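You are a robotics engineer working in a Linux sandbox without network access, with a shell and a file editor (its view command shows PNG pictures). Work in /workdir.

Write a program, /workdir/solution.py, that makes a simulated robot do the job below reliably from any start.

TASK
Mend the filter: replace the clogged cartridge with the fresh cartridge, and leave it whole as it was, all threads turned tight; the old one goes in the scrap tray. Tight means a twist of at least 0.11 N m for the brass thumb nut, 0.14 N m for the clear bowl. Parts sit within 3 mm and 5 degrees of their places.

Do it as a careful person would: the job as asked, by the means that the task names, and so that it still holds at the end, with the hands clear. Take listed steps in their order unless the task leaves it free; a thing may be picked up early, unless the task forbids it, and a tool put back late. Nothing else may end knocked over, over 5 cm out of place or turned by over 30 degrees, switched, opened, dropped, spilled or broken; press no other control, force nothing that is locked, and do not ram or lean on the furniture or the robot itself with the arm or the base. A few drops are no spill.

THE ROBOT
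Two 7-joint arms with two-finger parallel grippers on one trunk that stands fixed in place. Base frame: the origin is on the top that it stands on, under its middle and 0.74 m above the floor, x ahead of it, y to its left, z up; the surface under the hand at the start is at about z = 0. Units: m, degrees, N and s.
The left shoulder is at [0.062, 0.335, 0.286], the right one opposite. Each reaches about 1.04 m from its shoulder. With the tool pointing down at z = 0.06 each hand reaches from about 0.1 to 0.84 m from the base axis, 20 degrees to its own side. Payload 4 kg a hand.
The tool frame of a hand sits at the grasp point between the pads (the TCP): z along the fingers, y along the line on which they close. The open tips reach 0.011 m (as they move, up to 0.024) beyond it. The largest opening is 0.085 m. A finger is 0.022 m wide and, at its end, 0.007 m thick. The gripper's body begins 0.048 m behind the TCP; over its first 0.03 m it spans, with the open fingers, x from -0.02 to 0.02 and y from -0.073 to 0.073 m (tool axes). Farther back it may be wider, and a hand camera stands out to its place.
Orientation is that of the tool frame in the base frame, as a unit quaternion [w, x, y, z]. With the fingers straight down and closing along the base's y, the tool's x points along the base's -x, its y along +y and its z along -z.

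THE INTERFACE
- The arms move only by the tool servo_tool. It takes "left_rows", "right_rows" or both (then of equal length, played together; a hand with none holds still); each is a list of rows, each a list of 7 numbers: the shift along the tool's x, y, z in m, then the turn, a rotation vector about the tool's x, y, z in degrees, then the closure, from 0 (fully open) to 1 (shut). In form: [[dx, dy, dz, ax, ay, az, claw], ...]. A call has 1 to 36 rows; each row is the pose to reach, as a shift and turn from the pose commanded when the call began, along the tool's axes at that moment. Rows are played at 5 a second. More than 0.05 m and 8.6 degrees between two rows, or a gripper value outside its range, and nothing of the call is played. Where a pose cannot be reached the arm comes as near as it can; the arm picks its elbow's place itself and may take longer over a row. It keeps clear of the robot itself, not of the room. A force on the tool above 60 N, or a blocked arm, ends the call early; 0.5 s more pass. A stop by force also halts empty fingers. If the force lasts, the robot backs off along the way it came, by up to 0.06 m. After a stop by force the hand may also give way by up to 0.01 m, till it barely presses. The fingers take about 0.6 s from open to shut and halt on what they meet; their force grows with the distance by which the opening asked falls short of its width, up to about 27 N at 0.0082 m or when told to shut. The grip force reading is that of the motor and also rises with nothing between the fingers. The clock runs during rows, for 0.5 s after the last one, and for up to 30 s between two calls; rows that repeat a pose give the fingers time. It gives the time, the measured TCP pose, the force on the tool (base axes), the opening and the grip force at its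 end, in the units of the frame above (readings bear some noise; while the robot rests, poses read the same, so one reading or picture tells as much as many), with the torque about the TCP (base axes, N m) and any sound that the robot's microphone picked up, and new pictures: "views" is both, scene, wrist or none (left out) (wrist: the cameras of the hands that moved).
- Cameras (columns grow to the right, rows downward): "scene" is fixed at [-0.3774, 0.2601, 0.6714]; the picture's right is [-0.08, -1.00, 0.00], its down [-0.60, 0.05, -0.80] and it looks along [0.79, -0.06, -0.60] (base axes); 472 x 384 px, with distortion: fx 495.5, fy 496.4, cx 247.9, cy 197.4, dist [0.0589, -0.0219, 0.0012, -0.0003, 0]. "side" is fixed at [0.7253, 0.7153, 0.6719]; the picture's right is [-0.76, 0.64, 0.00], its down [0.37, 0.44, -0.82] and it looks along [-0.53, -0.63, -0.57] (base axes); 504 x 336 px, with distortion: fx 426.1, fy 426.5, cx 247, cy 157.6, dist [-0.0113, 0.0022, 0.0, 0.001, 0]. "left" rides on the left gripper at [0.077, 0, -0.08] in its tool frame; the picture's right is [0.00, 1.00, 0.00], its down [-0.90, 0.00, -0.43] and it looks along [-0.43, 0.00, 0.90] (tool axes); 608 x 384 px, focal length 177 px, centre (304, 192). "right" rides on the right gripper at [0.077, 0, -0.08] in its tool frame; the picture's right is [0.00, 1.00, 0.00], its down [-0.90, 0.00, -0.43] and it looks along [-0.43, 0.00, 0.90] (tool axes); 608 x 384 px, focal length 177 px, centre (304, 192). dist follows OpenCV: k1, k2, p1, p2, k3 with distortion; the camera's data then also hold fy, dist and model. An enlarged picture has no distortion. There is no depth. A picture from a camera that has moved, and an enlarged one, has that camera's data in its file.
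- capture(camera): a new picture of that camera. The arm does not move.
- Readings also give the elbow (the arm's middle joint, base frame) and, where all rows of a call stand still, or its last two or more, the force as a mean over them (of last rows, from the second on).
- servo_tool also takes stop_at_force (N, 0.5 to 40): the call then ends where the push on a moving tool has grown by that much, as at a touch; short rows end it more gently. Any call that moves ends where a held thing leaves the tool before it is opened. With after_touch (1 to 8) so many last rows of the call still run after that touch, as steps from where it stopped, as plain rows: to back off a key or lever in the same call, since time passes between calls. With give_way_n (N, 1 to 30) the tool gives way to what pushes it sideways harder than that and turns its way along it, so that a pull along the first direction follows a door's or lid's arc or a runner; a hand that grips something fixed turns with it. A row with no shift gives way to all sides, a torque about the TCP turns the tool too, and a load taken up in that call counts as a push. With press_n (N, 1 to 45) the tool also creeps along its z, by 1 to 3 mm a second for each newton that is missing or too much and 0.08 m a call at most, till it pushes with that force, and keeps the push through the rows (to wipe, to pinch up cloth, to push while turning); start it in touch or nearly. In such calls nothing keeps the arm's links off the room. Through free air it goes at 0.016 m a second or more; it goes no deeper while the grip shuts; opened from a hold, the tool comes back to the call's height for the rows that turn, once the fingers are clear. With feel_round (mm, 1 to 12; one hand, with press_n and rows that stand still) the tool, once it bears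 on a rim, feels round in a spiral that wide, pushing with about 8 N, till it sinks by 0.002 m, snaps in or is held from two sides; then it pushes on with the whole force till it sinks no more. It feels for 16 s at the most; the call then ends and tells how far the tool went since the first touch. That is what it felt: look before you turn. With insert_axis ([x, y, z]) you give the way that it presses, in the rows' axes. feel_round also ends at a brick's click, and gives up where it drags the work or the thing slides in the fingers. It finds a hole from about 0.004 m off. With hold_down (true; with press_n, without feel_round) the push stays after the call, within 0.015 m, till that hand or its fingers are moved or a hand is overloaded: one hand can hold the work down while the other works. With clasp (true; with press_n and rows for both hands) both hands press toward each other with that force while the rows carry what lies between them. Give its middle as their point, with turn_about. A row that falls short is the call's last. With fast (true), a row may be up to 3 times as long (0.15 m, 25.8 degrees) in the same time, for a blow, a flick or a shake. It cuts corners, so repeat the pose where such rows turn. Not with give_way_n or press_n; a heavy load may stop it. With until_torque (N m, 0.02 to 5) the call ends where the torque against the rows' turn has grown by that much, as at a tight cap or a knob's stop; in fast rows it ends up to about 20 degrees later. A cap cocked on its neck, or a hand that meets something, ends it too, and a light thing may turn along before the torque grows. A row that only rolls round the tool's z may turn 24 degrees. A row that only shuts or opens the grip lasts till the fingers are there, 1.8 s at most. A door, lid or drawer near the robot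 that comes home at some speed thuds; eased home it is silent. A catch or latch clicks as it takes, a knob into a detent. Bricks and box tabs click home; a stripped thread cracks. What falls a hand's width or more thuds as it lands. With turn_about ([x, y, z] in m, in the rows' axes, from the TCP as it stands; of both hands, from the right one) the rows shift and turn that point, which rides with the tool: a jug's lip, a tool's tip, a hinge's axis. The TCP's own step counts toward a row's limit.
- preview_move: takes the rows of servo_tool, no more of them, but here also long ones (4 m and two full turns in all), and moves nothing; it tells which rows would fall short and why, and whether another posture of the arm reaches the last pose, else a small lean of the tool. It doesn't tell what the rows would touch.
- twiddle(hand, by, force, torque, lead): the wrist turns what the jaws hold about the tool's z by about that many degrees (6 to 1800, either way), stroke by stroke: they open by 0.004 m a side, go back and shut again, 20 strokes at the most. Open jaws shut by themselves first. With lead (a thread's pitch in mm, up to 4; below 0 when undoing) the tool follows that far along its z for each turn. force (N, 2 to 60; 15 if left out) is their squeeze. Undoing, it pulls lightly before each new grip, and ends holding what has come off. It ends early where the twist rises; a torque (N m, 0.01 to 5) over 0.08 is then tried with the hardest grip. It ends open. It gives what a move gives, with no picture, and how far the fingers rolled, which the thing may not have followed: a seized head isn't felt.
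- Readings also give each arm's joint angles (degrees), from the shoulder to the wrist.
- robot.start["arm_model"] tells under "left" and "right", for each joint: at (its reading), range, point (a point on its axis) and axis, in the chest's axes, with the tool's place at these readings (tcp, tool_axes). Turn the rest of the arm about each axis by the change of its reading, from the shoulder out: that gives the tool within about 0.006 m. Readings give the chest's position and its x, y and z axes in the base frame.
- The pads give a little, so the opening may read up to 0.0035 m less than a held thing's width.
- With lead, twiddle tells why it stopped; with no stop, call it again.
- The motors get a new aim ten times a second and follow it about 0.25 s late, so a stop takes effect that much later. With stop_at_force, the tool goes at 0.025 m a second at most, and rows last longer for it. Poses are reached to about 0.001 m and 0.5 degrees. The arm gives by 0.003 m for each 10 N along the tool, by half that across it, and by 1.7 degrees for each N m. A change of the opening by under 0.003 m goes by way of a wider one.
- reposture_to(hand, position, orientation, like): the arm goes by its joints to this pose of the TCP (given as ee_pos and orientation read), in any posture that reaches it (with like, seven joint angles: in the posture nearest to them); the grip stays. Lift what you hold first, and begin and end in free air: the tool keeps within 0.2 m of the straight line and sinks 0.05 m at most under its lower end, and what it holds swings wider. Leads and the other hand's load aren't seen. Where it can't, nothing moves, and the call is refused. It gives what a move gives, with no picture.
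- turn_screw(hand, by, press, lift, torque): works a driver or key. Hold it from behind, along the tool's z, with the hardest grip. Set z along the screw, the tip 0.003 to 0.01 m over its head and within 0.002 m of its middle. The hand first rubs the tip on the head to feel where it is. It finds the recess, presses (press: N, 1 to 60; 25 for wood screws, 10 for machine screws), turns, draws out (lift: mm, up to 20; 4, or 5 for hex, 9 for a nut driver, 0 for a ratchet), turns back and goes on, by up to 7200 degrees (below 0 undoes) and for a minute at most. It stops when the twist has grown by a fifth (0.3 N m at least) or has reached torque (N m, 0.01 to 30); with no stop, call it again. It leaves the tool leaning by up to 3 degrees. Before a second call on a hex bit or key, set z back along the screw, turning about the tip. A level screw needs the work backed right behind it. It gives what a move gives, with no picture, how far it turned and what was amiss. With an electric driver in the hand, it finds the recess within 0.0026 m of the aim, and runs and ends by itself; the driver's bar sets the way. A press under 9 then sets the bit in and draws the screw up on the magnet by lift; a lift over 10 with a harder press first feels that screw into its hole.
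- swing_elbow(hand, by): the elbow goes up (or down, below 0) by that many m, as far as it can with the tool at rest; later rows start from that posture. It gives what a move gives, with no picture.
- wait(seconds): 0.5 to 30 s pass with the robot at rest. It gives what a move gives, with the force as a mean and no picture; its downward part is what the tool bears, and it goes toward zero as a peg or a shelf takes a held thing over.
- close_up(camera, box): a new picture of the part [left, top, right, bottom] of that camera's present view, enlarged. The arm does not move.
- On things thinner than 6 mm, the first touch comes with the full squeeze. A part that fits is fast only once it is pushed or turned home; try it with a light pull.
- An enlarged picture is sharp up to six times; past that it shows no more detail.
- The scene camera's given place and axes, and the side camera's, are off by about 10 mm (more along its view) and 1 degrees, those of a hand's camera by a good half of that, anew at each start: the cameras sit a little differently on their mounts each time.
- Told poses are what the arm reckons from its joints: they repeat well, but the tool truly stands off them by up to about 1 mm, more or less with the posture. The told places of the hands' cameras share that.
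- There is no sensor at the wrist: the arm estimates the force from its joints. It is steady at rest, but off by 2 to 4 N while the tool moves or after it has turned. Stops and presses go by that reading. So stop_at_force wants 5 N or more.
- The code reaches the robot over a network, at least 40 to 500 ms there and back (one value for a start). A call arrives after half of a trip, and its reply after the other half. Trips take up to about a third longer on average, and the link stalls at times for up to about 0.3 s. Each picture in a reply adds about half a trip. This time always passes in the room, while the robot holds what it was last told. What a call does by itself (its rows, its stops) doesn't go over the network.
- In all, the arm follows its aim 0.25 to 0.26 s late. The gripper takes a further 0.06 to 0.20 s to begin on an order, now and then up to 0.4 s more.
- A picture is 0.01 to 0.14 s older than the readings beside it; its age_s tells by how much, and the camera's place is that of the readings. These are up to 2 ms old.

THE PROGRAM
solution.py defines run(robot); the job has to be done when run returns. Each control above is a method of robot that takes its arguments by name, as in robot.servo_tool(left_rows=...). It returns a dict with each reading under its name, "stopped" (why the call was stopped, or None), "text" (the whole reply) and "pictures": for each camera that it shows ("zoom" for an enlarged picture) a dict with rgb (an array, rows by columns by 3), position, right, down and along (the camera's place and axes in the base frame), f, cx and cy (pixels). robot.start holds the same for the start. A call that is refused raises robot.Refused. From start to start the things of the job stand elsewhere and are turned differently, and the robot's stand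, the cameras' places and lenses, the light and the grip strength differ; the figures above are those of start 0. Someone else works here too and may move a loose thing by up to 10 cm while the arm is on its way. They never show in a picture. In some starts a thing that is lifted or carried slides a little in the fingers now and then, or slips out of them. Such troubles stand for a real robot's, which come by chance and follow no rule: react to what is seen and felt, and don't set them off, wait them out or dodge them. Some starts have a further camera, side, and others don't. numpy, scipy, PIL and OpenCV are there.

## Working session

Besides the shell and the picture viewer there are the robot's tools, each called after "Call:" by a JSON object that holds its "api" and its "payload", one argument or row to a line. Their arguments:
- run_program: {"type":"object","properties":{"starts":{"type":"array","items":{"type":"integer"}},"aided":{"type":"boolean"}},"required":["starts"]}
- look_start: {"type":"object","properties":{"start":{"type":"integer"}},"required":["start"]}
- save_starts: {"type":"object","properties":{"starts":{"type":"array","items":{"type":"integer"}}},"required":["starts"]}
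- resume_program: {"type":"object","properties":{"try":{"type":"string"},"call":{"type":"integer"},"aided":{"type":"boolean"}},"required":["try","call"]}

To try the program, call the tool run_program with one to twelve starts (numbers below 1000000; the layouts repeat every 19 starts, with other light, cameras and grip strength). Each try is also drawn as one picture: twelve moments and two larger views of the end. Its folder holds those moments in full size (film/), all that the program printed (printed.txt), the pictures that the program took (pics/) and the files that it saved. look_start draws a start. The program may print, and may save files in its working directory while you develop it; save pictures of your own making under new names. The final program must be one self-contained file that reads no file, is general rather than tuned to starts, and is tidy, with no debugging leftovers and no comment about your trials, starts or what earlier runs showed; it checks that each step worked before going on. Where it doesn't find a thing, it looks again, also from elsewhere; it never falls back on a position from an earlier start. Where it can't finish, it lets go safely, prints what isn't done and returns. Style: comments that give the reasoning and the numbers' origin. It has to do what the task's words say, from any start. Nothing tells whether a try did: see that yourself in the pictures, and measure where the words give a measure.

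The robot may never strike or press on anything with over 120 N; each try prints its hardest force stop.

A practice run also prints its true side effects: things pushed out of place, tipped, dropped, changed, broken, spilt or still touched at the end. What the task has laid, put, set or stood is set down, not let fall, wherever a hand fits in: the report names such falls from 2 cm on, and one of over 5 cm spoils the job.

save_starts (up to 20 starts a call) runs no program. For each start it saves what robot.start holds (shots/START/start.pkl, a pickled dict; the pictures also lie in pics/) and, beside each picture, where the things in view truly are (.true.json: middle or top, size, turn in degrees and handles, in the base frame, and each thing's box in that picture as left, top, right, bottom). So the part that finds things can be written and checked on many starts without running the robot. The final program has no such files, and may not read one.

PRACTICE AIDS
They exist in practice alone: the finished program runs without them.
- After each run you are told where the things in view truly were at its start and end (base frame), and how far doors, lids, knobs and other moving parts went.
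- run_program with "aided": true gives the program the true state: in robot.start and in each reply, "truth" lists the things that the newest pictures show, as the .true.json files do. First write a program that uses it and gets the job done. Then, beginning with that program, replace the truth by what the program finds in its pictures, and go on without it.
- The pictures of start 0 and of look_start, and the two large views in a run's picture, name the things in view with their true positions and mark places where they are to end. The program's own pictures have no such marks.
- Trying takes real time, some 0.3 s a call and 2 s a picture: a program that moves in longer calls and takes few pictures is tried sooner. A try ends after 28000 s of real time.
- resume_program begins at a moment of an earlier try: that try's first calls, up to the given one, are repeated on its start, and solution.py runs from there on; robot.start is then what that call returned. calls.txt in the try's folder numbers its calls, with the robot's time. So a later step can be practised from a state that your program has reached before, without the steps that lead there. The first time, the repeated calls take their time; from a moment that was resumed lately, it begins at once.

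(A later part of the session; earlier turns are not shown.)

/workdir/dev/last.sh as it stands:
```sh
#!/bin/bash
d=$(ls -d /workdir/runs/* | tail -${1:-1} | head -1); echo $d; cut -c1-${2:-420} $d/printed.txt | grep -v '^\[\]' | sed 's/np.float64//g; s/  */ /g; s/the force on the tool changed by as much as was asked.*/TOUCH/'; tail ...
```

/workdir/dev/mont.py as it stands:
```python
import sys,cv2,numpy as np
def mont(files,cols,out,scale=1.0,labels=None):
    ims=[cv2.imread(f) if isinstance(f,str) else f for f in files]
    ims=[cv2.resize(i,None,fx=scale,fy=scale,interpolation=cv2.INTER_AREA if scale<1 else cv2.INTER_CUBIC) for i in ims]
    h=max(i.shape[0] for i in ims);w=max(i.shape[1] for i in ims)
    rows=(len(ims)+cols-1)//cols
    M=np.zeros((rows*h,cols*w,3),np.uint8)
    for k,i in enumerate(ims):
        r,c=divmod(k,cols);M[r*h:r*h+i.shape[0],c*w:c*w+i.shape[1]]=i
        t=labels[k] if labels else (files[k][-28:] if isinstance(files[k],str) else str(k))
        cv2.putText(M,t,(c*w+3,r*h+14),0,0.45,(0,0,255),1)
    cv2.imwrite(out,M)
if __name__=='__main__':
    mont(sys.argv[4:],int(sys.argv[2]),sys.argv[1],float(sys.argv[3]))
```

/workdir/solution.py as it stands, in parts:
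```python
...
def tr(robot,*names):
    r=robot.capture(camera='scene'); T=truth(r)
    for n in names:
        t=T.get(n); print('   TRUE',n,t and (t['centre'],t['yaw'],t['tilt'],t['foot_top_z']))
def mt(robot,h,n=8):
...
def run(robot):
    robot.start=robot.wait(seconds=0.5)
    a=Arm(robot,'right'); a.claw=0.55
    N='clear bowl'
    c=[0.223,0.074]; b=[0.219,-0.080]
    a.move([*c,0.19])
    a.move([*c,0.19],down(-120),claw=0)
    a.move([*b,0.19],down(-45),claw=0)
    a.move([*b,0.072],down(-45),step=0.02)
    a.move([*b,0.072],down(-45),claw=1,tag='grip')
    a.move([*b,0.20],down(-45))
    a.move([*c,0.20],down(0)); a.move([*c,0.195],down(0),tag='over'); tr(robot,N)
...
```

View /tmp/a.png

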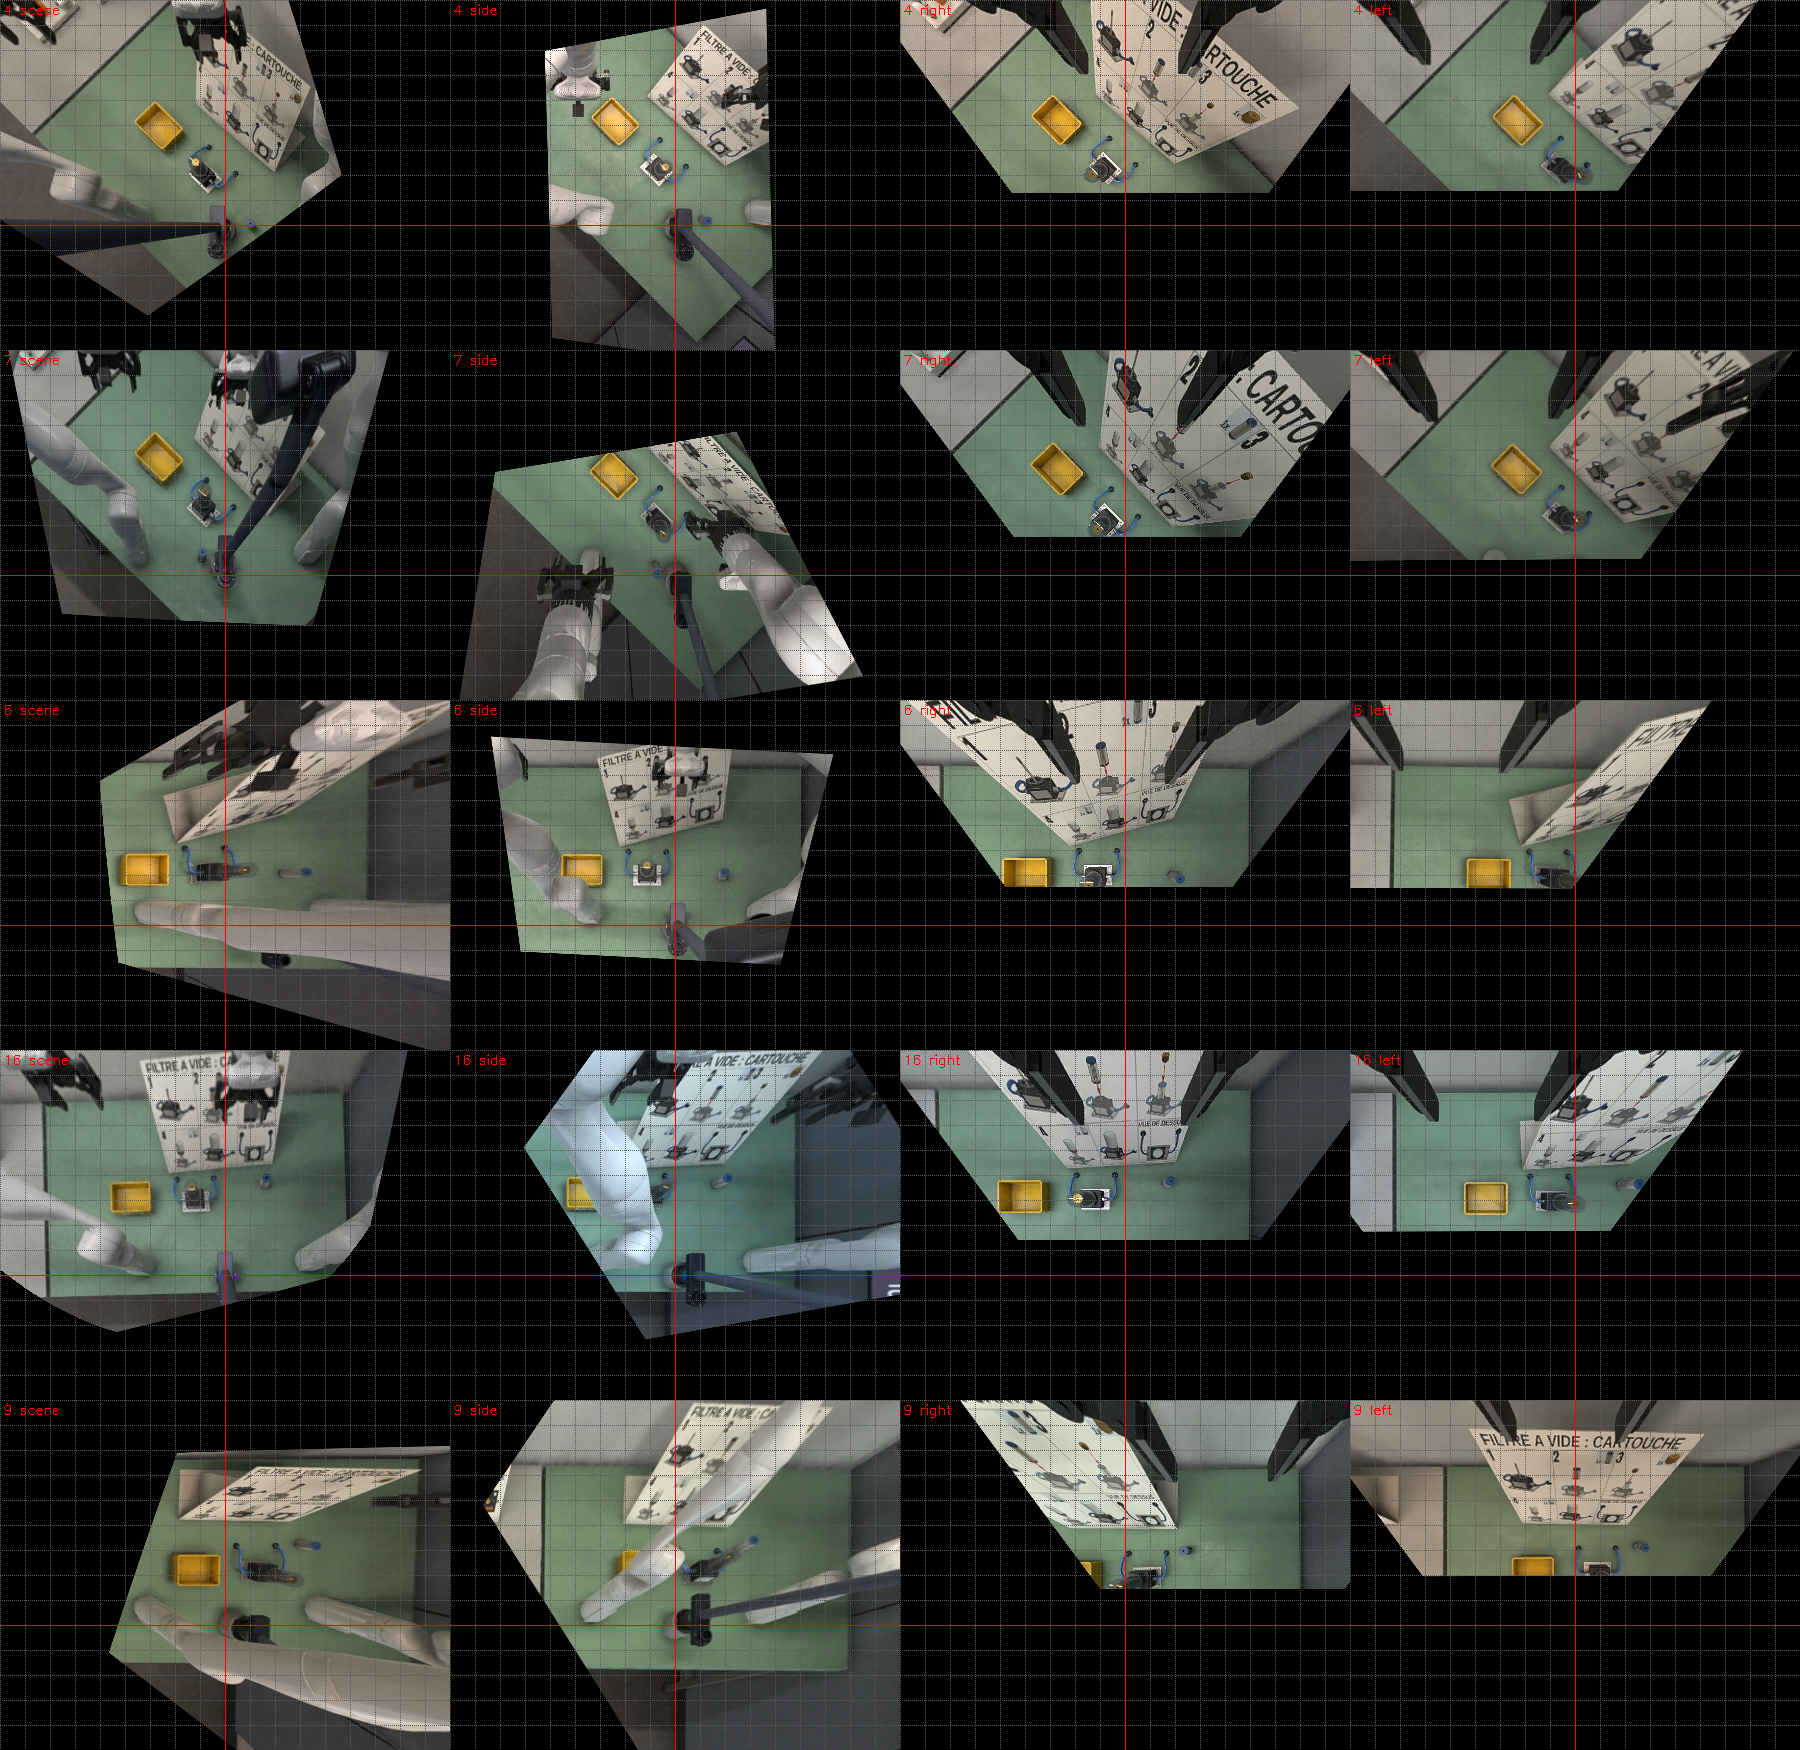

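```bash
cd /workdir && cat > dev/col.py <<'E'
import pickle,cv2,numpy as np,sys,json
sys.path.insert(0,'dev')
from mont import mont
def proj(p,P):
    d=P-p['position']; z=d@p['along']; return p['f']*(d@p['right']/z)+p['cx'],p['f']*(d@p['down']/z)+p['cy']
np.set_printoptions(precision=2,suppress=True,linewidth=200)
ims=[]
for s in range(19):
    d=pickle.load(open(f'shots/{s}/start.pkl','rb'))
    for c in ('right','left'):
        p=d['pictures'][c]; T={t['name']:t for t in json.load(open(f'shots/{s}/pics/000_{c}.true.json'))['things'] if 'centre' in t}
        L=np.log(cv2.GaussianBlur(p['rgb'].astype('f'),(0,0),0.7)+8)
        g=L[...,1]-(L[...,0]+L[...,2])/2; y=L[...,0]-L[...,2]
        m=(g>0.10)&(abs(y)<0.45)&(g<0.4)
        t=np.median(L[m],0); N=L-t
        F=np.stack([N[...,1]-(N[...,0]+N[...,2])/2,N[...,0]-N[...,2],N.mean(-1)],-1)
        def at(P):
            u,v=proj(p,np.array(P)); 
            return F[int(v),int(u)] if 0<u<608 and 0<v<384 else ''
        if c=='right' or s%4==0: print(s,c[0],p['f'],(np.exp(t)-8).round(),'g %.2f'%(t[1]-(t[0]+t[2])/2),'sd',1.48*np.median(abs(F[m]),0),'tray',at(T['scrap tray']['centre']),'nut',at(np.array(T['brass thumb nut']['centre'])+[-.006,0,.008]),'cap',at(np.array(T['fresh cartridge']['centre'])+[0,.01,.026]) if 'fresh cartridge' in T else '')
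        if c=='right' and s in (5,10,12):
            ims+= [cv2.cvtColor(np.clip(128+F[...,k]*w,0,255).astype('u1'),8) for k,w in ((0,450),(1,150),(2,80))]
mont(ims,3,'/tmp/a.png')
E
python3 dev/col.py
```

```text
0 r 177.2 [118. 136. 107.] g 0.18 sd [0.01 0.01 0.1 ] tray [0.21 1.26 0.03] nut [ 0.11  0.98 -0.11] cap 
0 l 177.2 [147. 169. 133.] g 0.18 sd [0.01 0.01 0.1 ] tray [0.12 0.8  0.17] nut [-0.03  0.53 -0.63] cap 
1 r 177.2 [107. 129. 110.] g 0.16 sd [0.01 0.01 0.13] tray [0.2  1.13 0.12] nut [ 0.1   0.87 -0.13] cap 
2 r 177.2 [125. 143. 113.] g 0.18 sd [0.01 0.02 0.22] tray [0.13 0.95 0.23] nut [0.15 0.94 0.23] cap [-0.19 -0.39 -0.09]
3 r 177.2 [127. 148. 123.] g 0.16 sd [0.01 0.01 0.1 ] tray [ 0.3   1.36 -0.02] nut  cap 
4 r 177.2 [123. 139. 111.] g 0.17 sd [0.01 0.01 0.08] tray [0.26 1.35 0.02] nut [-0.07 -0.05 -0.19] cap 
4 l 177.2 [107. 127. 104.] g 0.17 sd [0.01 0.01 0.07] tray [0.07 0.91 0.22] nut [-0.08  0.21 -0.43] cap 
5 r 177.2 [123. 150. 125.] g 0.18 sd [0.02 0.01 0.24] tray [0.06 0.74 0.34] nut [-0.15  0.07  0.61] cap [-0.18 -0.53 -0.07]
6 r 177.2 [101. 121. 100.] g 0.17 sd [0.01 0.01 0.23] tray [0.27 1.39 0.16] nut  cap [-0.14 -0.78 -0.37]
7 r 177.2 [102. 127. 107.] g 0.18 sd [0.01 0.01 0.07] tray [0.23 1.3  0.03] nut [ 0.06  0.86 -0.26] cap 
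8 r 177.2 [ 95. 111.  89.] g 0.17 sd [0.01 0.01 0.24] tray [0.07 0.88 0.35] nut [0.07 0.48 0.64] cap [-0.18 -0.63 -0.18]
8 l 177.2 [111. 130. 103.] g 0.18 sd [0.01 0.01 0.18] tray [0.08 0.96 0.21] nut [-0.03  0.48 -0.64] cap Traceback (most recent call last):
  File "/workdir/dev/col.py", line 20, in <module>
    if c=='right' or s%4==0: print(s,c[0],p['f'],(np.exp(t)-8).round(),'g %.2f'%(t[1]-(t[0]+t[2])/2),'sd',1.48*np.median(abs(F[m]),0),'tray',at(T['scrap tray']['centre']),'nut',at(np.array(T['brass thumb nut']['centre'])+[-.006,0,.008]),'cap',at(np.array(T['fresh cartridge']['centre'])+[0,.01,.026]) if 'fresh cartridge' in T else '')
                                                                                                                                                ~^^^^^^^^^^^^^^
KeyError: 'scrap tray'
```

View /tmp/a.png

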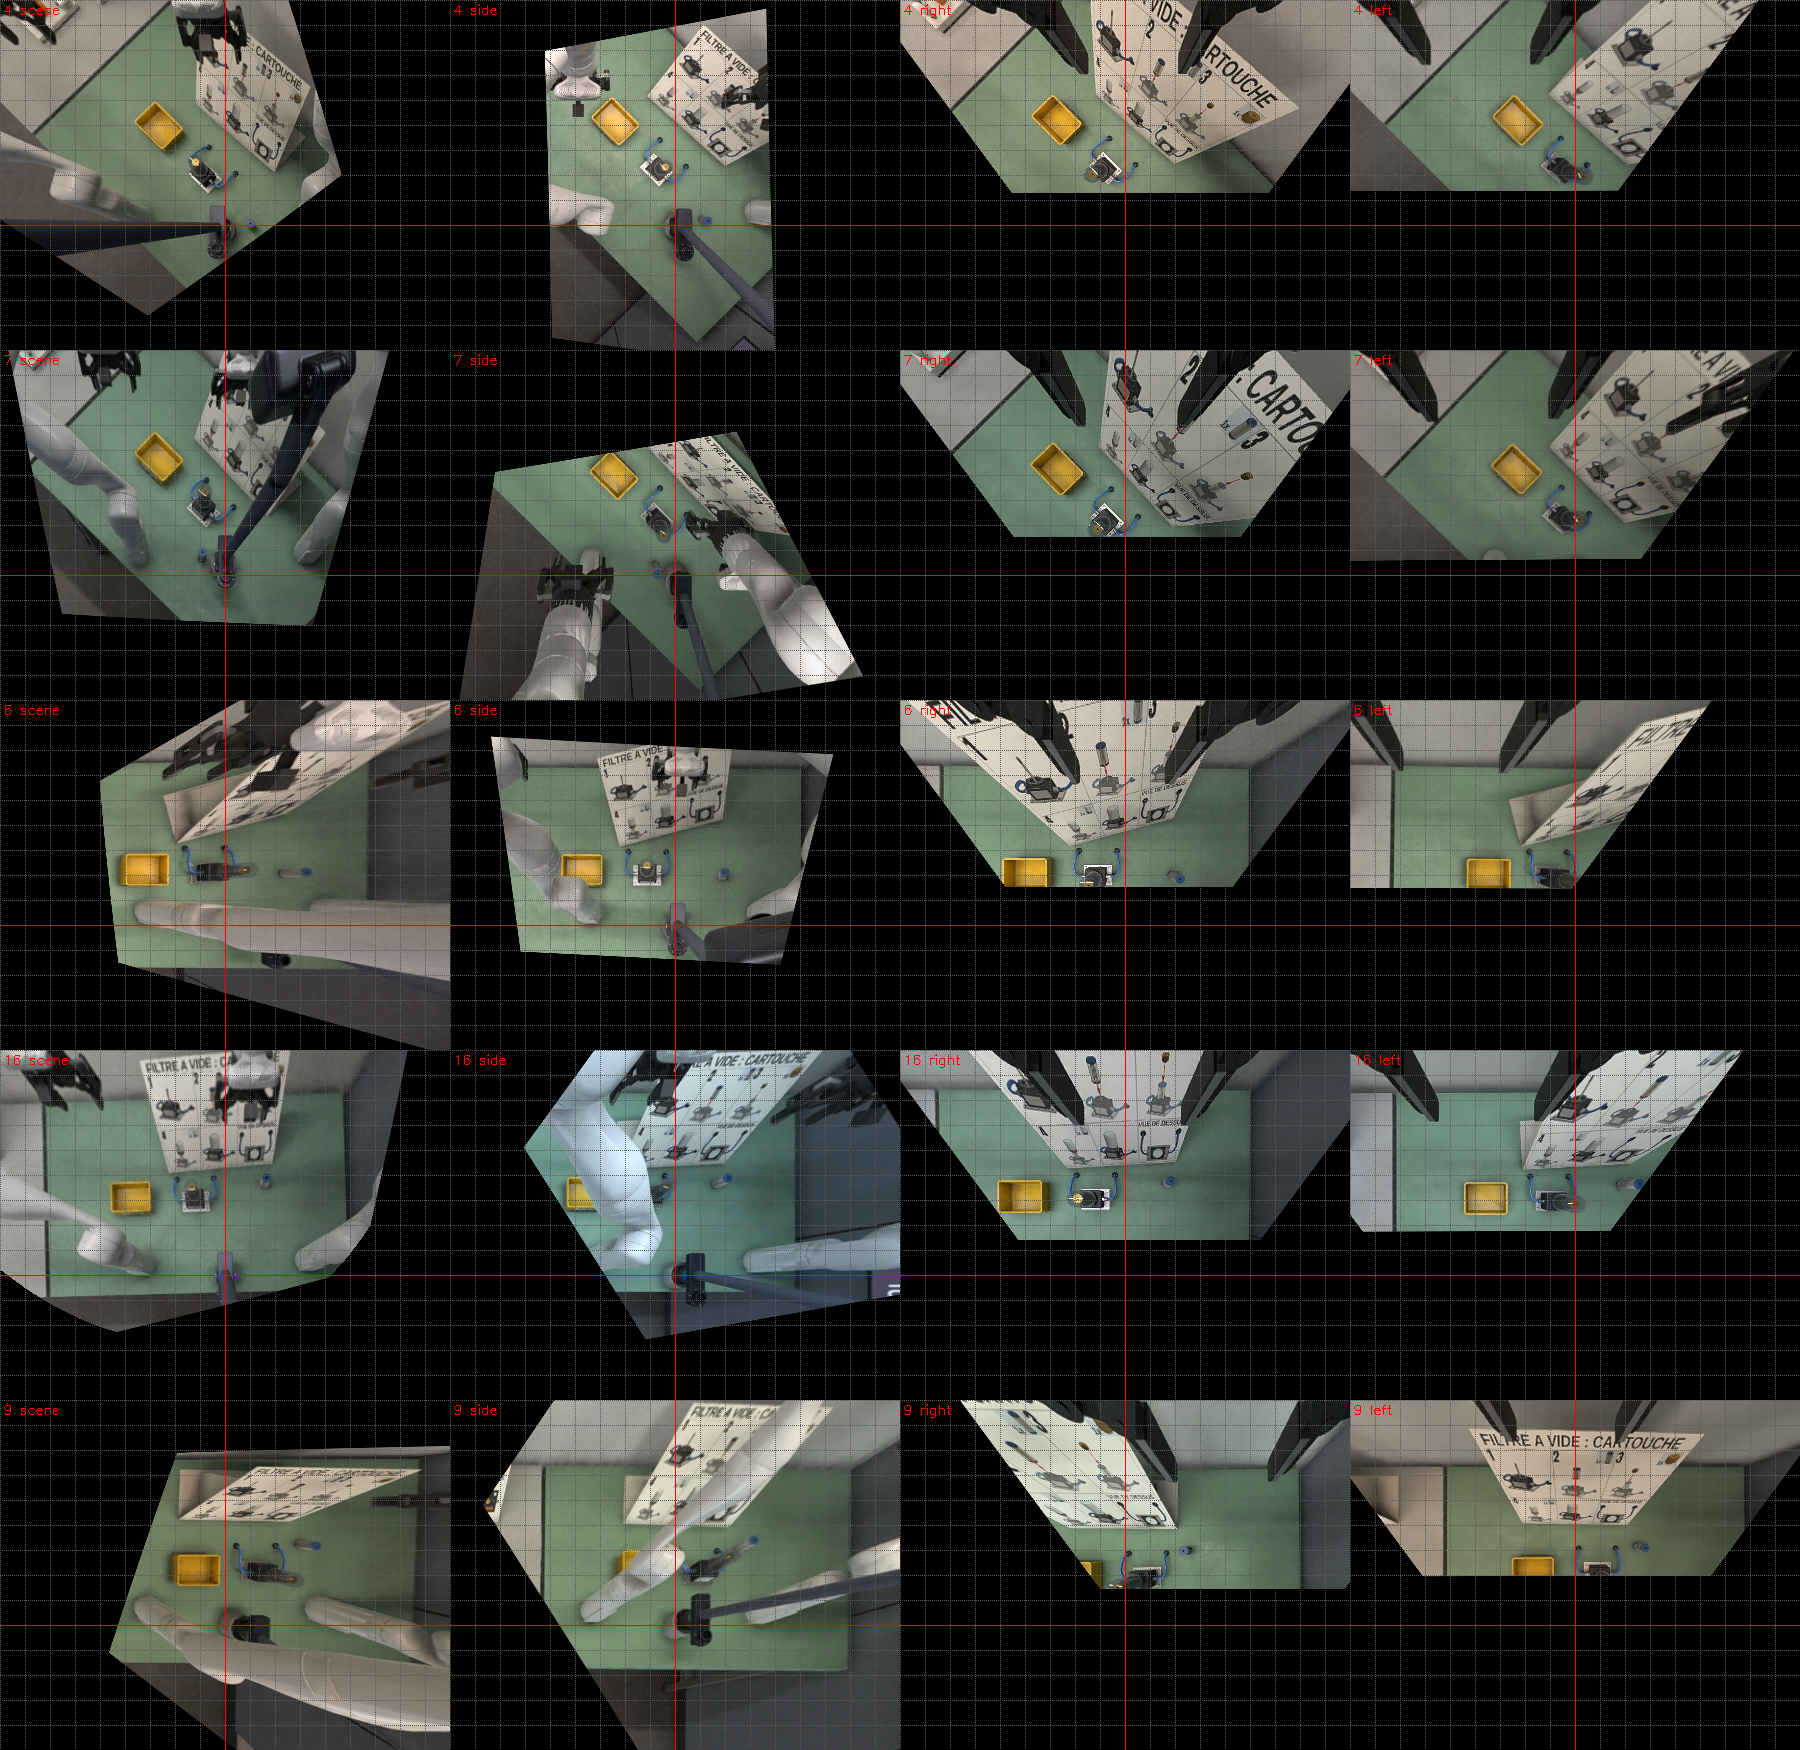

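```bash
cd /workdir
cat > dev/motion0.py <<'E'
import numpy as np, cv2, pickle
from scipy.spatial.transform import Rotation

UP = np.array([0.0, 0.0, 1.0])
def wrap(a): return (a + 180.0) % 360.0 - 180.0
def level(a): return np.array([np.cos(np.radians(a)), np.sin(np.radians(a)), 0.0])
def bearing(v): return float(np.degrees(np.arctan2(v[1], v[0])))
def tool_axes(heading, pitch=0.0):
    return Rotation.from_euler("ZXY", [heading, 180.0, pitch], degrees=True).as_matrix()
def claw_for(w): return float(np.clip(1 - w / 0.085, 0, 1))

class Arm:
    def __init__(self, robot, hand, reply):
        self.robot, self.hand, self.reply = robot, hand, reply
        self.side = 1 if hand == "left" else -1
        self.shoulder = np.array([0.06, 0.33 * self.side, 0.286])
        self.aim_pos, self.aim_axes = self.pos, self.axes
        self.claw = 0.0
    def read(self, k): return self.reply[f"{self.hand}_{k}"]
    @property
    def pos(self): return np.array(self.read("ee_pos"))
    @property
    def axes(self):
        w, x, y, z = self.read("orientation"); return Rotation.from_quat([x, y, z, w]).as_matrix()
    @property
    def heading(self): return wrap(bearing(self.axes[:, 1]) + 90)
    @property
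    def pitch(self):
        z = self.axes[:, 2]; return np.degrees(np.arctan2(z @ level(self.heading), -z[2]))
    def azimuth(self, p): return bearing(p - self.shoulder)
    @property
    def roll(self):
        j = -self.side * self.read("joint angles")[6]
        return j + wrap(self.heading - self.azimuth(self.pos) - j)
    def servo(self, rows, **o):
        rows = [[float(v) for v in r] for r in rows]
        self.reply = self.robot.servo_tool(**{self.hand + "_rows": rows}, **o)
        self.claw = rows[-1][6]
        self.aim_pos = self.aim_pos + self.aim_axes @ rows[-1][:3]
        self.aim_axes = self.aim_axes @ Rotation.from_rotvec(rows[-1][3:6], degrees=True).as_matrix()
        if self.reply["stopped"] or "press_n" in o:
            self.aim_pos, self.aim_axes = self.pos, self.axes
        return self.reply["stopped"]
    def call(self, name, **o):
        self.reply = getattr(self.robot, name)(hand=self.hand, **o)
        self.aim_pos, self.aim_axes = self.pos, self.axes
        return self.reply
    def follow(self, poses, claw=None, **o):
        claw = self.claw if claw is None else claw
        for i in range(0, len(poses), 20):
            rows = [[*(self.aim_axes.T @ (p - self.aim_pos)), *Rotation.from_matrix(self.aim_axes.T @ R).as_rotvec(degrees=True), claw] for p, R in poses[i:i + 20]]
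            if self.servo(rows, **o): return self.reply["stopped"]
    def line(self, p, R=None, step=0.03, claw=None, **o):
        R = self.aim_axes if R is None else R
        w = Rotation.from_matrix(self.aim_axes.T @ R).as_rotvec(degrees=True)
        n = int(max(np.linalg.norm(p - self.aim_pos) / step, np.linalg.norm(w) / 8)) + 1
        return self.follow([(self.aim_pos + (p - self.aim_pos) * k / n, self.aim_axes @ Rotation.from_rotvec(w * k / n, degrees=True).as_matrix()) for k in range(1, n + 1)], claw, **o)
    def arc(self, p, heading, pitch=0.0, step=0.035, **o):
        def polar(p, roll, pitch): return np.array([np.hypot(*(p - self.shoulder)[:2]), self.azimuth(p), p[2], roll, pitch])
        a, b = polar(self.aim_pos, self.roll, self.pitch), polar(p, wrap(heading - self.azimuth(p)), pitch)
        d = b - a
        n = int(max(np.linalg.norm([d[0], np.radians(d[1]) * max(a[0], b[0]), d[2]]) / step, np.hypot(d[1] + d[3], d[4]) / 7.5)) + 1
        poses = []
        for k in range(1, n + 1):
            r, az, z, roll, pi = a + d * k / n
            q = self.shoulder + r * level(az); q[2] = z
            poses.append((q, tool_axes(az + roll, pi)))
        return self.follow(poses, **o)
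    def settle(self, p, R):
        for _ in range(3):
            e = p - self.pos
            if np.linalg.norm(e) < 0.0005: break
            self.aim_pos, self.aim_axes = self.pos, self.axes
            self.line(p, R)
    def grip(self, claw): return self.servo([[0, 0, 0, 0, 0, 0, claw]])
E
cat > dev/spy.py <<'E'

# ---- development harness (not part of the final program) ----
import pickle as _pickle, traceback as _tb, sys as _sys
class Spy:
    def __init__(s, robot):
        s._r = robot; s.start = robot.start; s.Refused = robot.Refused; s.n = 0; s.shots = []; s.T = {}; s.last = robot.start; s.hand = 'right'
        s.log = open('log.txt', 'w'); s._truth(robot.start); s.tag = ''
    def _truth(s, r):
        s.T.update({t['name']: t for t in r.get('truth', []) if 'centre' in t})
    def __getattr__(s, name):
        f = getattr(s._r, name)
        def g(**k):
            r = f(**k); s.n += 1; s._truth(r)
            h = k.get('hand') or ('left' if 'left_rows' in k else 'right' if 'right_rows' in k else s.hand); s.hand = h
            where = '>'.join(x.name for x in _tb.extract_stack()[:-1] if x.filename == g.__code__.co_filename and x.name not in ('run', '_run', 'servo', 'follow', '<listcomp>'))
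            extra = ' | '.join(l for l in r['text'].split('\n') if not l.startswith(('left_', 'right_', 'chest', 'time_s', 'left joints', 'right joints')) and 'of its own' not in l)
            extra = extra.replace("the force on the tool changed by as much as was asked; the commanded pose now lies on the row's line, as far along as the tool got", 'TOUCH')
            opts = {a: b for a, b in k.items() if not a.endswith('_rows') and a not in ('hand', 'box', 'camera')}
            line = f"{s.n} {where} {name if name != 'servo_tool' else len(k.get(h + '_rows'))} {opts or ''}"
            if h + '_ee_pos' in r:
                s.last = r; w, x, y, z = r[h + '_orientation']; R = Rotation.from_quat([x, y, z, w]).as_matrix()
                line += f" t={r['time_s']} p={r[h + '_ee_pos']} hd={(np.degrees(np.arctan2(R[1, 1], R[0, 1])) + 270) % 360 - 180:.0f} tilt={np.degrees(np.arccos(min(1, -R[2, 2]))):.1f} F={r[h + '_force']} o={r[h + '_opening']} gf={r[h + '_finger_force']} q={[round(v) for v in r[h + '_joint angles']]} el={[round(v, 2) for v in r[h + '_elbow']]}"
            print(line, extra, file=s.log, flush=True)
            for c, p in r.get('pictures', {}).items():
                q = {a: b for a, b in p.items() if a != 'rgb'}; q['png'] = cv2.imencode('.png', p['rgb'])[1].tobytes()
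                s.shots.append(dict(n=s.n, cam=k.get('camera', c), zoom=c == 'zoom', pic=q, where=where, tag=s.tag, truth=dict(s.T), hand=h,
                                    read={a: b for a, b in s.last.items() if a.startswith(('left_', 'right_', 'time'))}))
            return r
        return g
_run = run
def run(robot):
    s = Spy(robot)
    import builtins
    def pr(*a, **k):
        if 'file' not in k: builtins.print('##', *a, file=s.log, flush=True)
        builtins.print(*a, **k)
    globals()['print'] = pr
    try:
        _run(s)
    except Exception:
        print(_tb.format_exc())
    finally:
        _pickle.dump(s.shots, open('shots.pkl', 'wb')); s.log.close()
        builtins.print(' ' * 2600)
E
cat > dev/aided0.py <<'E'

class Lost(Exception): pass
SP={'clear bowl':dict(w=.052,h=.081,seat=.046,grip=.062,pitch=3.,turns=2,tq=.3,open=.070),
    'brass thumb nut':dict(w=.026,h=.016,seat=.098,grip=.026,pitch=1.,turns=6,tq=.2,open=.042),
    'fresh cartridge':dict(w=.034,h=.052,seat=.046,grip=.050,open=.055),'clogged cartridge':dict(w=.034,h=.052,seat=.046,grip=.050,open=.055)}
def run(robot):
    T=robot.T; st=robot.start
    main=min(('left','right'),key=lambda h:abs(st[h+'_ee_pos'][1]))
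    a=Arm(robot,main,st); o=Arm(robot,'left' if main=='right' else 'right',st)
    C=lambda n:np.array([*T[n]['centre'][:2],0.])
    def pic(tag,P=None,r=0.04):
        robot.tag=tag
        p=robot.capture(camera=main)['pictures'][main]
        if P is not None:
            d=P-p['position']; z=d@p['along']; u=p['f']*(d@p['right'])/z+p['cx']; v=p['f']*(d@p['down'])/z+p['cy']; h=max(32,p['f']*r/z)
            u=np.clip(u,h,608-h); v=np.clip(v,h,384-h)
            robot.close_up(camera=main,box=[int(u-h),int(v-h),int(u+h),int(v+h)])
    def inhand(n,tag):
        S=SP[n]; pic('hand:'+n+':'+tag,a.pos+a.axes[:,2]*(S['grip']-S['h']*.65),S['h']*.4+.015)
        print('INHAND',n,tag,(1000*a.axes.T@(np.array(T[n]['centre'])-a.pos)-[0,0,1000*(S['grip']-S['h']/2)]).round(1),'tilt',T[n]['tilt'],'o',a.read('opening'),'t',a.reply['time_s'])
        if a.read('opening')<S['w']-.006: raise Lost(n)
    def survey():
        for x,y,roll in ((.30,0,130),(.25,.10,40),(.30,0,-50),(.22,-.02,-140)):
            p=np.array([x,-a.side*y,.38]); a.arc(p,a.azimuth(p)-a.side*roll,10,claw=0); pic('survey')
    p=o.shoulder+0.24*level(45 if o.side>0 else 0); p[2]=.5
    o.line(np.array([*o.pos[:2],.45])); o.arc(p,o.azimuth(p)+np.clip(o.roll,-130,130))
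    a.line(np.array([*a.pos[:2],.38]))
    survey()
    F=C('clear bowl'); az=a.azimuth(F)
    for roll,z,dx,dy in ((-135,.30,0,.05),(-135,.16,0,0),(-45,.16,-.03,.04),(-45,.26,0,0),(45,.16,0,0),(45,.2,-.03,-.06),(135,.28,0,0),(135,.16,0,0)):
        R=tool_axes(az+roll); a.arc(F+UP*z+R@[dx,dy,0],az+roll); pic('calib',F+UP*.106,.03)
    def spot(avoid):
        best=None; L=T['leaflet']; Rl=Rotation.from_euler('z',L['yaw'],degrees=True).as_matrix()
        for x in np.arange(.1,.5,.01):
            for y in np.arange(-.25,.3,.01):
                q=np.array([x,y,0]); l=np.abs(Rl.T@(q-C('leaflet')))[:2]-[.21,.097]
                d=min([np.linalg.norm(np.maximum(l,0)),np.linalg.norm(q-F)-.075,np.linalg.norm(q-C('scrap tray'))-.09,np.linalg.norm(q)-.11,np.hypot(*(q-o.shoulder)[:2])-.11]+[np.linalg.norm(q-C(n))-.03 for n in avoid])
                r=np.hypot(*(q-a.shoulder)[:2])
                if .3<r<.62:
                    s=min(d,.06)*5-np.linalg.norm(q-F)
                    if best is None or s>best[0]: best=s,q
        return best[1]
    def stroke(S,ang):
        n=int(np.ceil(abs(ang)/23.5)); a.grip(1)
        a.servo([[0,0,ang*k/n*S['pitch']/360e3,0,0,ang*k/n,1] for k in range(1,n+1)])
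    def back(S,ang):
        n=int(np.ceil(abs(ang)/23.5)); c=claw_for(S['open'])
        a.grip(c); a.servo([[0,0,0,0,0,ang*k/n,c] for k in range(1,n+1)])
    def undo(n):
        S=SP[n]; a.arc(F+UP*.17,az-135,claw=claw_for(S['open'])); pic('over:'+n,F+UP*.106,.03)
        p=F+UP*(S['seat']+S['grip']); a.line(p); a.settle(p,a.aim_axes)
        for k in range(12):
            stroke(S,-270)
            if k==0: inhand(n,'fixed')
            if (k+1)*270>=S['turns']*360:
                z=a.pos[2]; a.line(a.aim_pos+UP*.004)
                if a.pos[2]-z>.002: break
                a.line(a.aim_pos-UP*.004)
            back(S,270)
        inhand(n,'free')
    def put(n,q,z,floor=0,pitch=0):
        S=SP[n]
        a.line(np.array([*a.aim_pos[:2],z]),step=.015); inhand(n,'lifted')
        a.arc(q+UP*z,a.azimuth(q)+np.clip(a.roll,-100,100)); inhand(n,'carried')
        a.line(q+UP*(S['grip']+floor+.02)); inhand(n,'low')
        a.line(q+UP*(S['grip']+floor-.012),step=.003,stop_at_force=7); inhand(n,'down')
        a.grip(claw_for(S['open'])); a.line(q+UP*.17); pic('put:'+n,q+UP*S['h']/2,.06)
    def fetch(n):
        S=SP[n]
        for k in range(3):
            q=C(n); r=np.hypot(*(q-a.shoulder)[:2]); pitch=0
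            hd=a.azimuth(q)+np.clip(wrap(bearing(q)-a.azimuth(q)),-130,130) if np.linalg.norm(q)<.16 else a.azimuth(q)+np.clip(wrap(bearing(q-F)-a.azimuth(q)),-130,130)
            a.arc(q+UP*.17,hd,claw=claw_for(S['open'])); pic('fetch:'+n,q+UP*S['h']/2,.06)
            if np.linalg.norm(C(n)-q)>.002: print('MOVED',n,q,C(n)); continue
            a.line(q+UP*(S['h']+.04)); pic('fetch2:'+n,q+UP*S['h']/2,.05)
            if np.linalg.norm(C(n)-q)>.002: print('MOVED late',n,q,C(n)); a.line(q+UP*.17); continue
            break
        a.line(q+UP*S['grip']); a.settle(a.aim_pos,a.aim_axes); a.grip(1); inhand(n,'gripped')
    def mount(n,zfoot,rest):
        S=SP[n]; z=zfoot+S['grip']+.01
        a.line(np.array([*a.aim_pos[:2],z]),step=.02); inhand(n,'lifted')
        a.arc(F+UP*z,az+135); a.settle(a.aim_pos,a.aim_axes); inhand(n,'over')
        p=a.pos+F-C(n); a.settle(p,a.aim_axes)
        a.line(np.array([*a.aim_pos[:2],rest+S['grip']-.008]),step=.003,stop_at_force=8)
        a.servo([[0,0,0,0,0,0,1]]*6,press_n=8); inhand(n,'pressed'); print('foot',T[n]['foot_top_z'])
        if T[n]['foot_top_z'][0]>rest+.0015:
            a.servo([[0,0,0,0,0,0,1]]*6,press_n=8,feel_round=4); inhand(n,'felt'); print('foot',T[n]['foot_top_z'])
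    def doup(n):
        S=SP[n]
        a.servo([[0,0,0,0,0,15*k,1] for k in range(1,19)],press_n=5); inhand(n,'started')
        z=a.pos[2]; a.line(a.aim_pos+UP*.005); print('PULL',a.pos[2]-z); a.line(a.aim_pos-UP*.005)
        left=S['turns']*360-270-60
        while left>0:
            g=min(270,left); back(S,-270); p=np.array([*F[:2],T[n]['foot_top_z'][0]+S['grip']]); a.aim_pos,a.aim_axes=a.pos,a.axes; a.line(p,tool_axes(a.heading)); stroke(S,g); left-=g; pic('stroke')
        back(S,a.roll-60)
        for k in range(2):
            r=a.call('twiddle',by=540,lead=S['pitch'],force=25,torque=S['tq']); pic('tight:'+n,F+UP*.1,.04); print('TW',r['fingers rolled'],r['stopped'],T[n]['yaw'],T[n]['foot_top_z'])
        a.claw=claw_for(S['open']); a.line(F+UP*.17)
    B,N,O,W='clear bowl','brass thumb nut','clogged cartridge','fresh cartridge'
    try:
        undo(B); put(B,spot([W]),.124+SP[B]['grip'])
        undo(N); put(N,spot([W,B]),.15)
        a.arc(F+UP*.17,az,claw=claw_for(.055)); pic('over:'+O,F+UP*.09,.04); p=F+UP*.096; a.line(p); a.settle(p,a.aim_axes); a.grip(1); inhand(O,'fixed')
        q=C('scrap tray'); q=q+.03*level(a.azimuth(q)+180); put(O,q,.17,.004)
        if np.hypot(*(C(W)-a.shoulder)[:2])<.25: print('NEEDS TILT'); return
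        fetch(W); mount(W,.115,.046); a.grip(claw_for(.055)); a.line(F+UP*.17); pic('over:'+W,F+UP*.09,.04)
        fetch(N); mount(N,.115,.104); doup(N)
        fetch(B); mount(B,.119,.052); doup(B); pic('end',F+UP*.08,.06)
        print('DONE')
    except Lost as e:
        print('LOST',e,T[str(e)]); robot.wait(seconds=3); a.line(np.array([*a.pos[:2],.3]),claw=0); survey(); print('RESTS',T[str(e)])
        q=np.array(T[str(e)]['centre'])
        if .27<np.hypot(*(q-a.shoulder)[:2])<.65 and q[2]>0 and np.linalg.norm((q-F)[:2])<.25:
            for roll in (-120,0,120): a.arc(np.array([*q[:2],.28]),a.azimuth(q)+roll); pic('lost:'+str(e),q,.06)
E
cat dev/motion0.py dev/aided0.py dev/spy.py > solution.py
```

```text
(no output)
```

Call:
{"api": "run_program", "payload": {
  "starts": [5,9],
  "aided": true
}}

```text
start 5: the program ran to its end; ended at 663 s after 324 calls; force stops 0; side effects: none; picture: runs/011_start5/film.png
truly, at the start (base frame, m): fresh cartridge middle [0.209, 0.018, 0.026], turned 164.0 degrees; brass thumb nut middle [0.305, 0.11, 0.106], turned -90.0 degrees; clear bowl middle [0.305, 0.11, 0.087], turned -90.0 degrees; clogged cartridge middle [0.305, 0.11, 0.072], turned -90.0 degrees; scrap tray top [0.315, 0.36, 0.004], turned -90.0 degrees; leaflet middle [0.556, 0.244, 0.133], turned -98.0 degrees; scrap tray middle [0.315, 0.36, 0.02], turned -90.0 degrees
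truly, at the end (base frame, m): fresh cartridge middle [0.306, 0.111, 0.072], turned 163.0 degrees; brass thumb nut middle [0.305, 0.11, 0.106], turned 86.0 degrees; clear bowl middle [0.305, 0.11, 0.087], turned -2.0 degrees; clogged cartridge middle [0.304, 0.333, 0.03], turned -81.0 degrees; scrap tray top [0.315, 0.36, 0.004], turned -90.0 degrees; leaflet middle [0.556, 0.244, 0.133], turned -98.0 degrees; scrap tray middle [0.315, 0.36, 0.02], turned -90.0 degrees

start 9: the program ran to its end; ended at 258 s after 150 calls; force stops 0; side effects: none; picture: runs/011_start9/film.png
truly, at the start (base frame, m): fresh cartridge middle [0.308, -0.252, 0.026], turned -67.0 degrees; brass thumb nut middle [0.205, -0.09, 0.106], turned -90.0 degrees; clear bowl middle [0.205, -0.09, 0.087], turned -90.0 degrees; clogged cartridge middle [0.205, -0.09, 0.072], turned -90.0 degrees; scrap tray top [0.215, 0.16, 0.004], turned -90.0 degrees; leaflet middle [0.495, -0.002, 0.133], turned -91.0 degrees
truly, at the end (base frame, m): fresh cartridge middle [0.308, -0.252, 0.026], turned -67.0 degrees; brass thumb nut middle [0.37, -0.034, 0.013], turned -95.0 degrees; clear bowl middle [0.333, -0.024, 0.042], turned -34.0 degrees; clogged cartridge middle [0.205, -0.09, 0.072], turned -90.0 degrees; scrap tray top [0.215, 0.16, 0.004], turned -90.0 degrees; leaflet middle [0.496, -0.002, 0.133], turned -91.0 degrees; scrap tray middle [0.215, 0.16, 0.02], turned -90.0 degrees
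```

```bash
cd /workdir; for d in $(ls -d runs/* | tail -2); do echo $d; ls $d; cat $d/printed.txt | sed 's/  */ /g' ; done; du -sh runs; df -h . | tail -1
```

```text
runs/011_start5
calls.txt
film
film.png
log.txt
pics
printed.txt
shots.pkl
solution.py
INHAND clear bowl fixed [ 0.9 0. -0.1] tilt 0 o 0.0522 t 76.3
INHAND clear bowl free [ 0.9 0.4 -0.3] tilt 0 o 0.0522 t 107.6
INHAND clear bowl lifted [ 0.8 0.2 -0.1] tilt 0 o 0.0522 t 111.4
INHAND clear bowl carried [0.8 0. 0.3] tilt 0 o 0.0522 t 115.2
INHAND clear bowl low [ 0.7 -0.5 -0.1] tilt 0 o 0.0522 t 118.6
INHAND clear bowl down [ 0.1 0.4 -0.9] tilt 0 o 0.0522 t 123.2
INHAND brass thumb nut fixed [0.4 0.1 0.5] tilt 0 o 0.0252 t 148.9
INHAND brass thumb nut free [0.3 0.3 1.1] tilt 1 o 0.0252 t 240.3
INHAND brass thumb nut lifted [-0.2 0.1 0.9] tilt 1 o 0.0252 t 243.4
INHAND brass thumb nut carried [0.8 0. 0.5] tilt 1 o 0.0252 t 247.6
INHAND brass thumb nut low [-0.5 -0.4 0.3] tilt 1 o 0.0252 t 251.2
INHAND brass thumb nut down [-0.7 -0.6 0.9] tilt 1 o 0.0252 t 255.7
INHAND clogged cartridge fixed [-0.4 -0.5 0.5] tilt 0 o 0.034 t 274.8
INHAND clogged cartridge lifted [-0.6 -0.8 0.5] tilt 0 o 0.034 t 278.4
INHAND clogged cartridge carried [0.4 0.2 0.4] tilt 0 o 0.034 t 282.7
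INHAND clogged cartridge low [-0.1 -0.1 0.2] tilt 0 o 0.034 t 286.4
INHAND clogged cartridge down [-0.4 -0.1 0.4] tilt 0 o 0.034 t 291.1
INHAND fresh cartridge gripped [-1.1 -0.1 0.4] tilt 0 o 0.034 t 310.6
INHAND fresh cartridge lifted [-0.8 -0.5 1. ] tilt 0 o 0.034 t 314.6
INHAND fresh cartridge over [ 0.2 0.1 -0. ] tilt 1 o 0.034 t 319.3
INHAND fresh cartridge pressed [-1.2 0.3 0.5] tilt 0 o 0.034 t 331.1
foot [0.046, 0.098]
INHAND brass thumb nut gripped [0.6 0.4 0. ] tilt 1 o 0.0252 t 359.1
INHAND brass thumb nut lifted [-0.1 0.8 -1.6] tilt 0 o 0.0248 t 363.3
INHAND brass thumb nut over [ 1. 0.6 -1. ] tilt 0 o 0.0248 t 375.2
INHAND brass thumb nut pressed [ 0.6 0.2 -1.2] tilt 0 o 0.0252 t 385.9
foot [0.104, 0.12]
INHAND brass thumb nut started [ 0.2 0.3 -1. ] tilt 0 o 0.0252 t 395.6
PULL 0.0
TW 71.0 the twist at the wrist rose to the torque asked for 92.0 [0.098, 0.114]
TW 0.0 the twist at the wrist rose to the torque asked for 86.0 [0.098, 0.114]
INHAND clear bowl gripped [ 0.5 -0.3 -0.3] tilt 0 o 0.0525 t 557.6
INHAND clear bowl lifted [ 0.6 -0.6 1.1] tilt 0 o 0.0525 t 561.6
INHAND clear bowl over [1.7 0.9 0.6] tilt 1 o 0.0525 t 569.2
INHAND clear bowl pressed [ 1.1 -0.1 -0.3] tilt 0 o 0.0525 t 584.7
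foot [0.052, 0.133]
INHAND clear bowl started [0.3 0.3 0.2] tilt 0 o 0.0525 t 594.4
PULL 0.00010000000000000286
TW 60.0 the twist at the wrist rose to the torque asked for -4.0 [0.046, 0.127]
TW 1.0 the twist at the wrist rose to the torque asked for -2.0 [0.046, 0.127]
DONE
 
runs/011_start9
calls.txt
film
film.png
log.txt
pics
printed.txt
shots.pkl
solution.py
INHAND clear bowl fixed [ 0.8 0.4 -0.7] tilt 0 o 0.0533 t 65.2
INHAND clear bowl free [ 0.2 0.7 -0.7] tilt 1 o 0.0533 t 89.4
INHAND clear bowl lifted [ 0.9 0.7 -0.7] tilt 1 o 0.0533 t 91.6
INHAND clear bowl carried [-0.3 0.3 -0.3] tilt 1 o 0.0533 t 93.6
INHAND clear bowl low [ 0.9 0.2 -1. ] tilt 1 o 0.0533 t 95.7
INHAND clear bowl down [ 0.5 0.8 -0.7] tilt 0 o 0.0533 t 98.0
INHAND brass thumb nut fixed [0.6 0.5 0.2] tilt 0 o 0.0259 t 119.4
INHAND brass thumb nut free [ 0.8 -0.1 0.5] tilt 1 o 0.0252 t 212.7
INHAND brass thumb nut lifted [-0.1 0.4 0.6] tilt 1 o 0.0252 t 214.4
INHAND brass thumb nut carried [115.8 -67.9 119.8] tilt 90 o 0.0 t 216.9
LOST brass thumb nut {'name': 'brass thumb nut', 'centre': [0.37, -0.034, 0.013], 'size': [0.026, 0.026, 0.016], 'yaw': -95.0, 'tilt': 90, 'foot_top_z': [-0.003, 0.029]}
RESTS {'name': 'brass thumb nut', 'centre': [0.37, -0.034, 0.013], 'size': [0.026, 0.026, 0.016], 'yaw': -95.0, 'tilt': 90, 'foot_top_z': [-0.003, 0.029]}
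 
181M	runs
/dev/vda        252G  1.6G   80G   2% /
```

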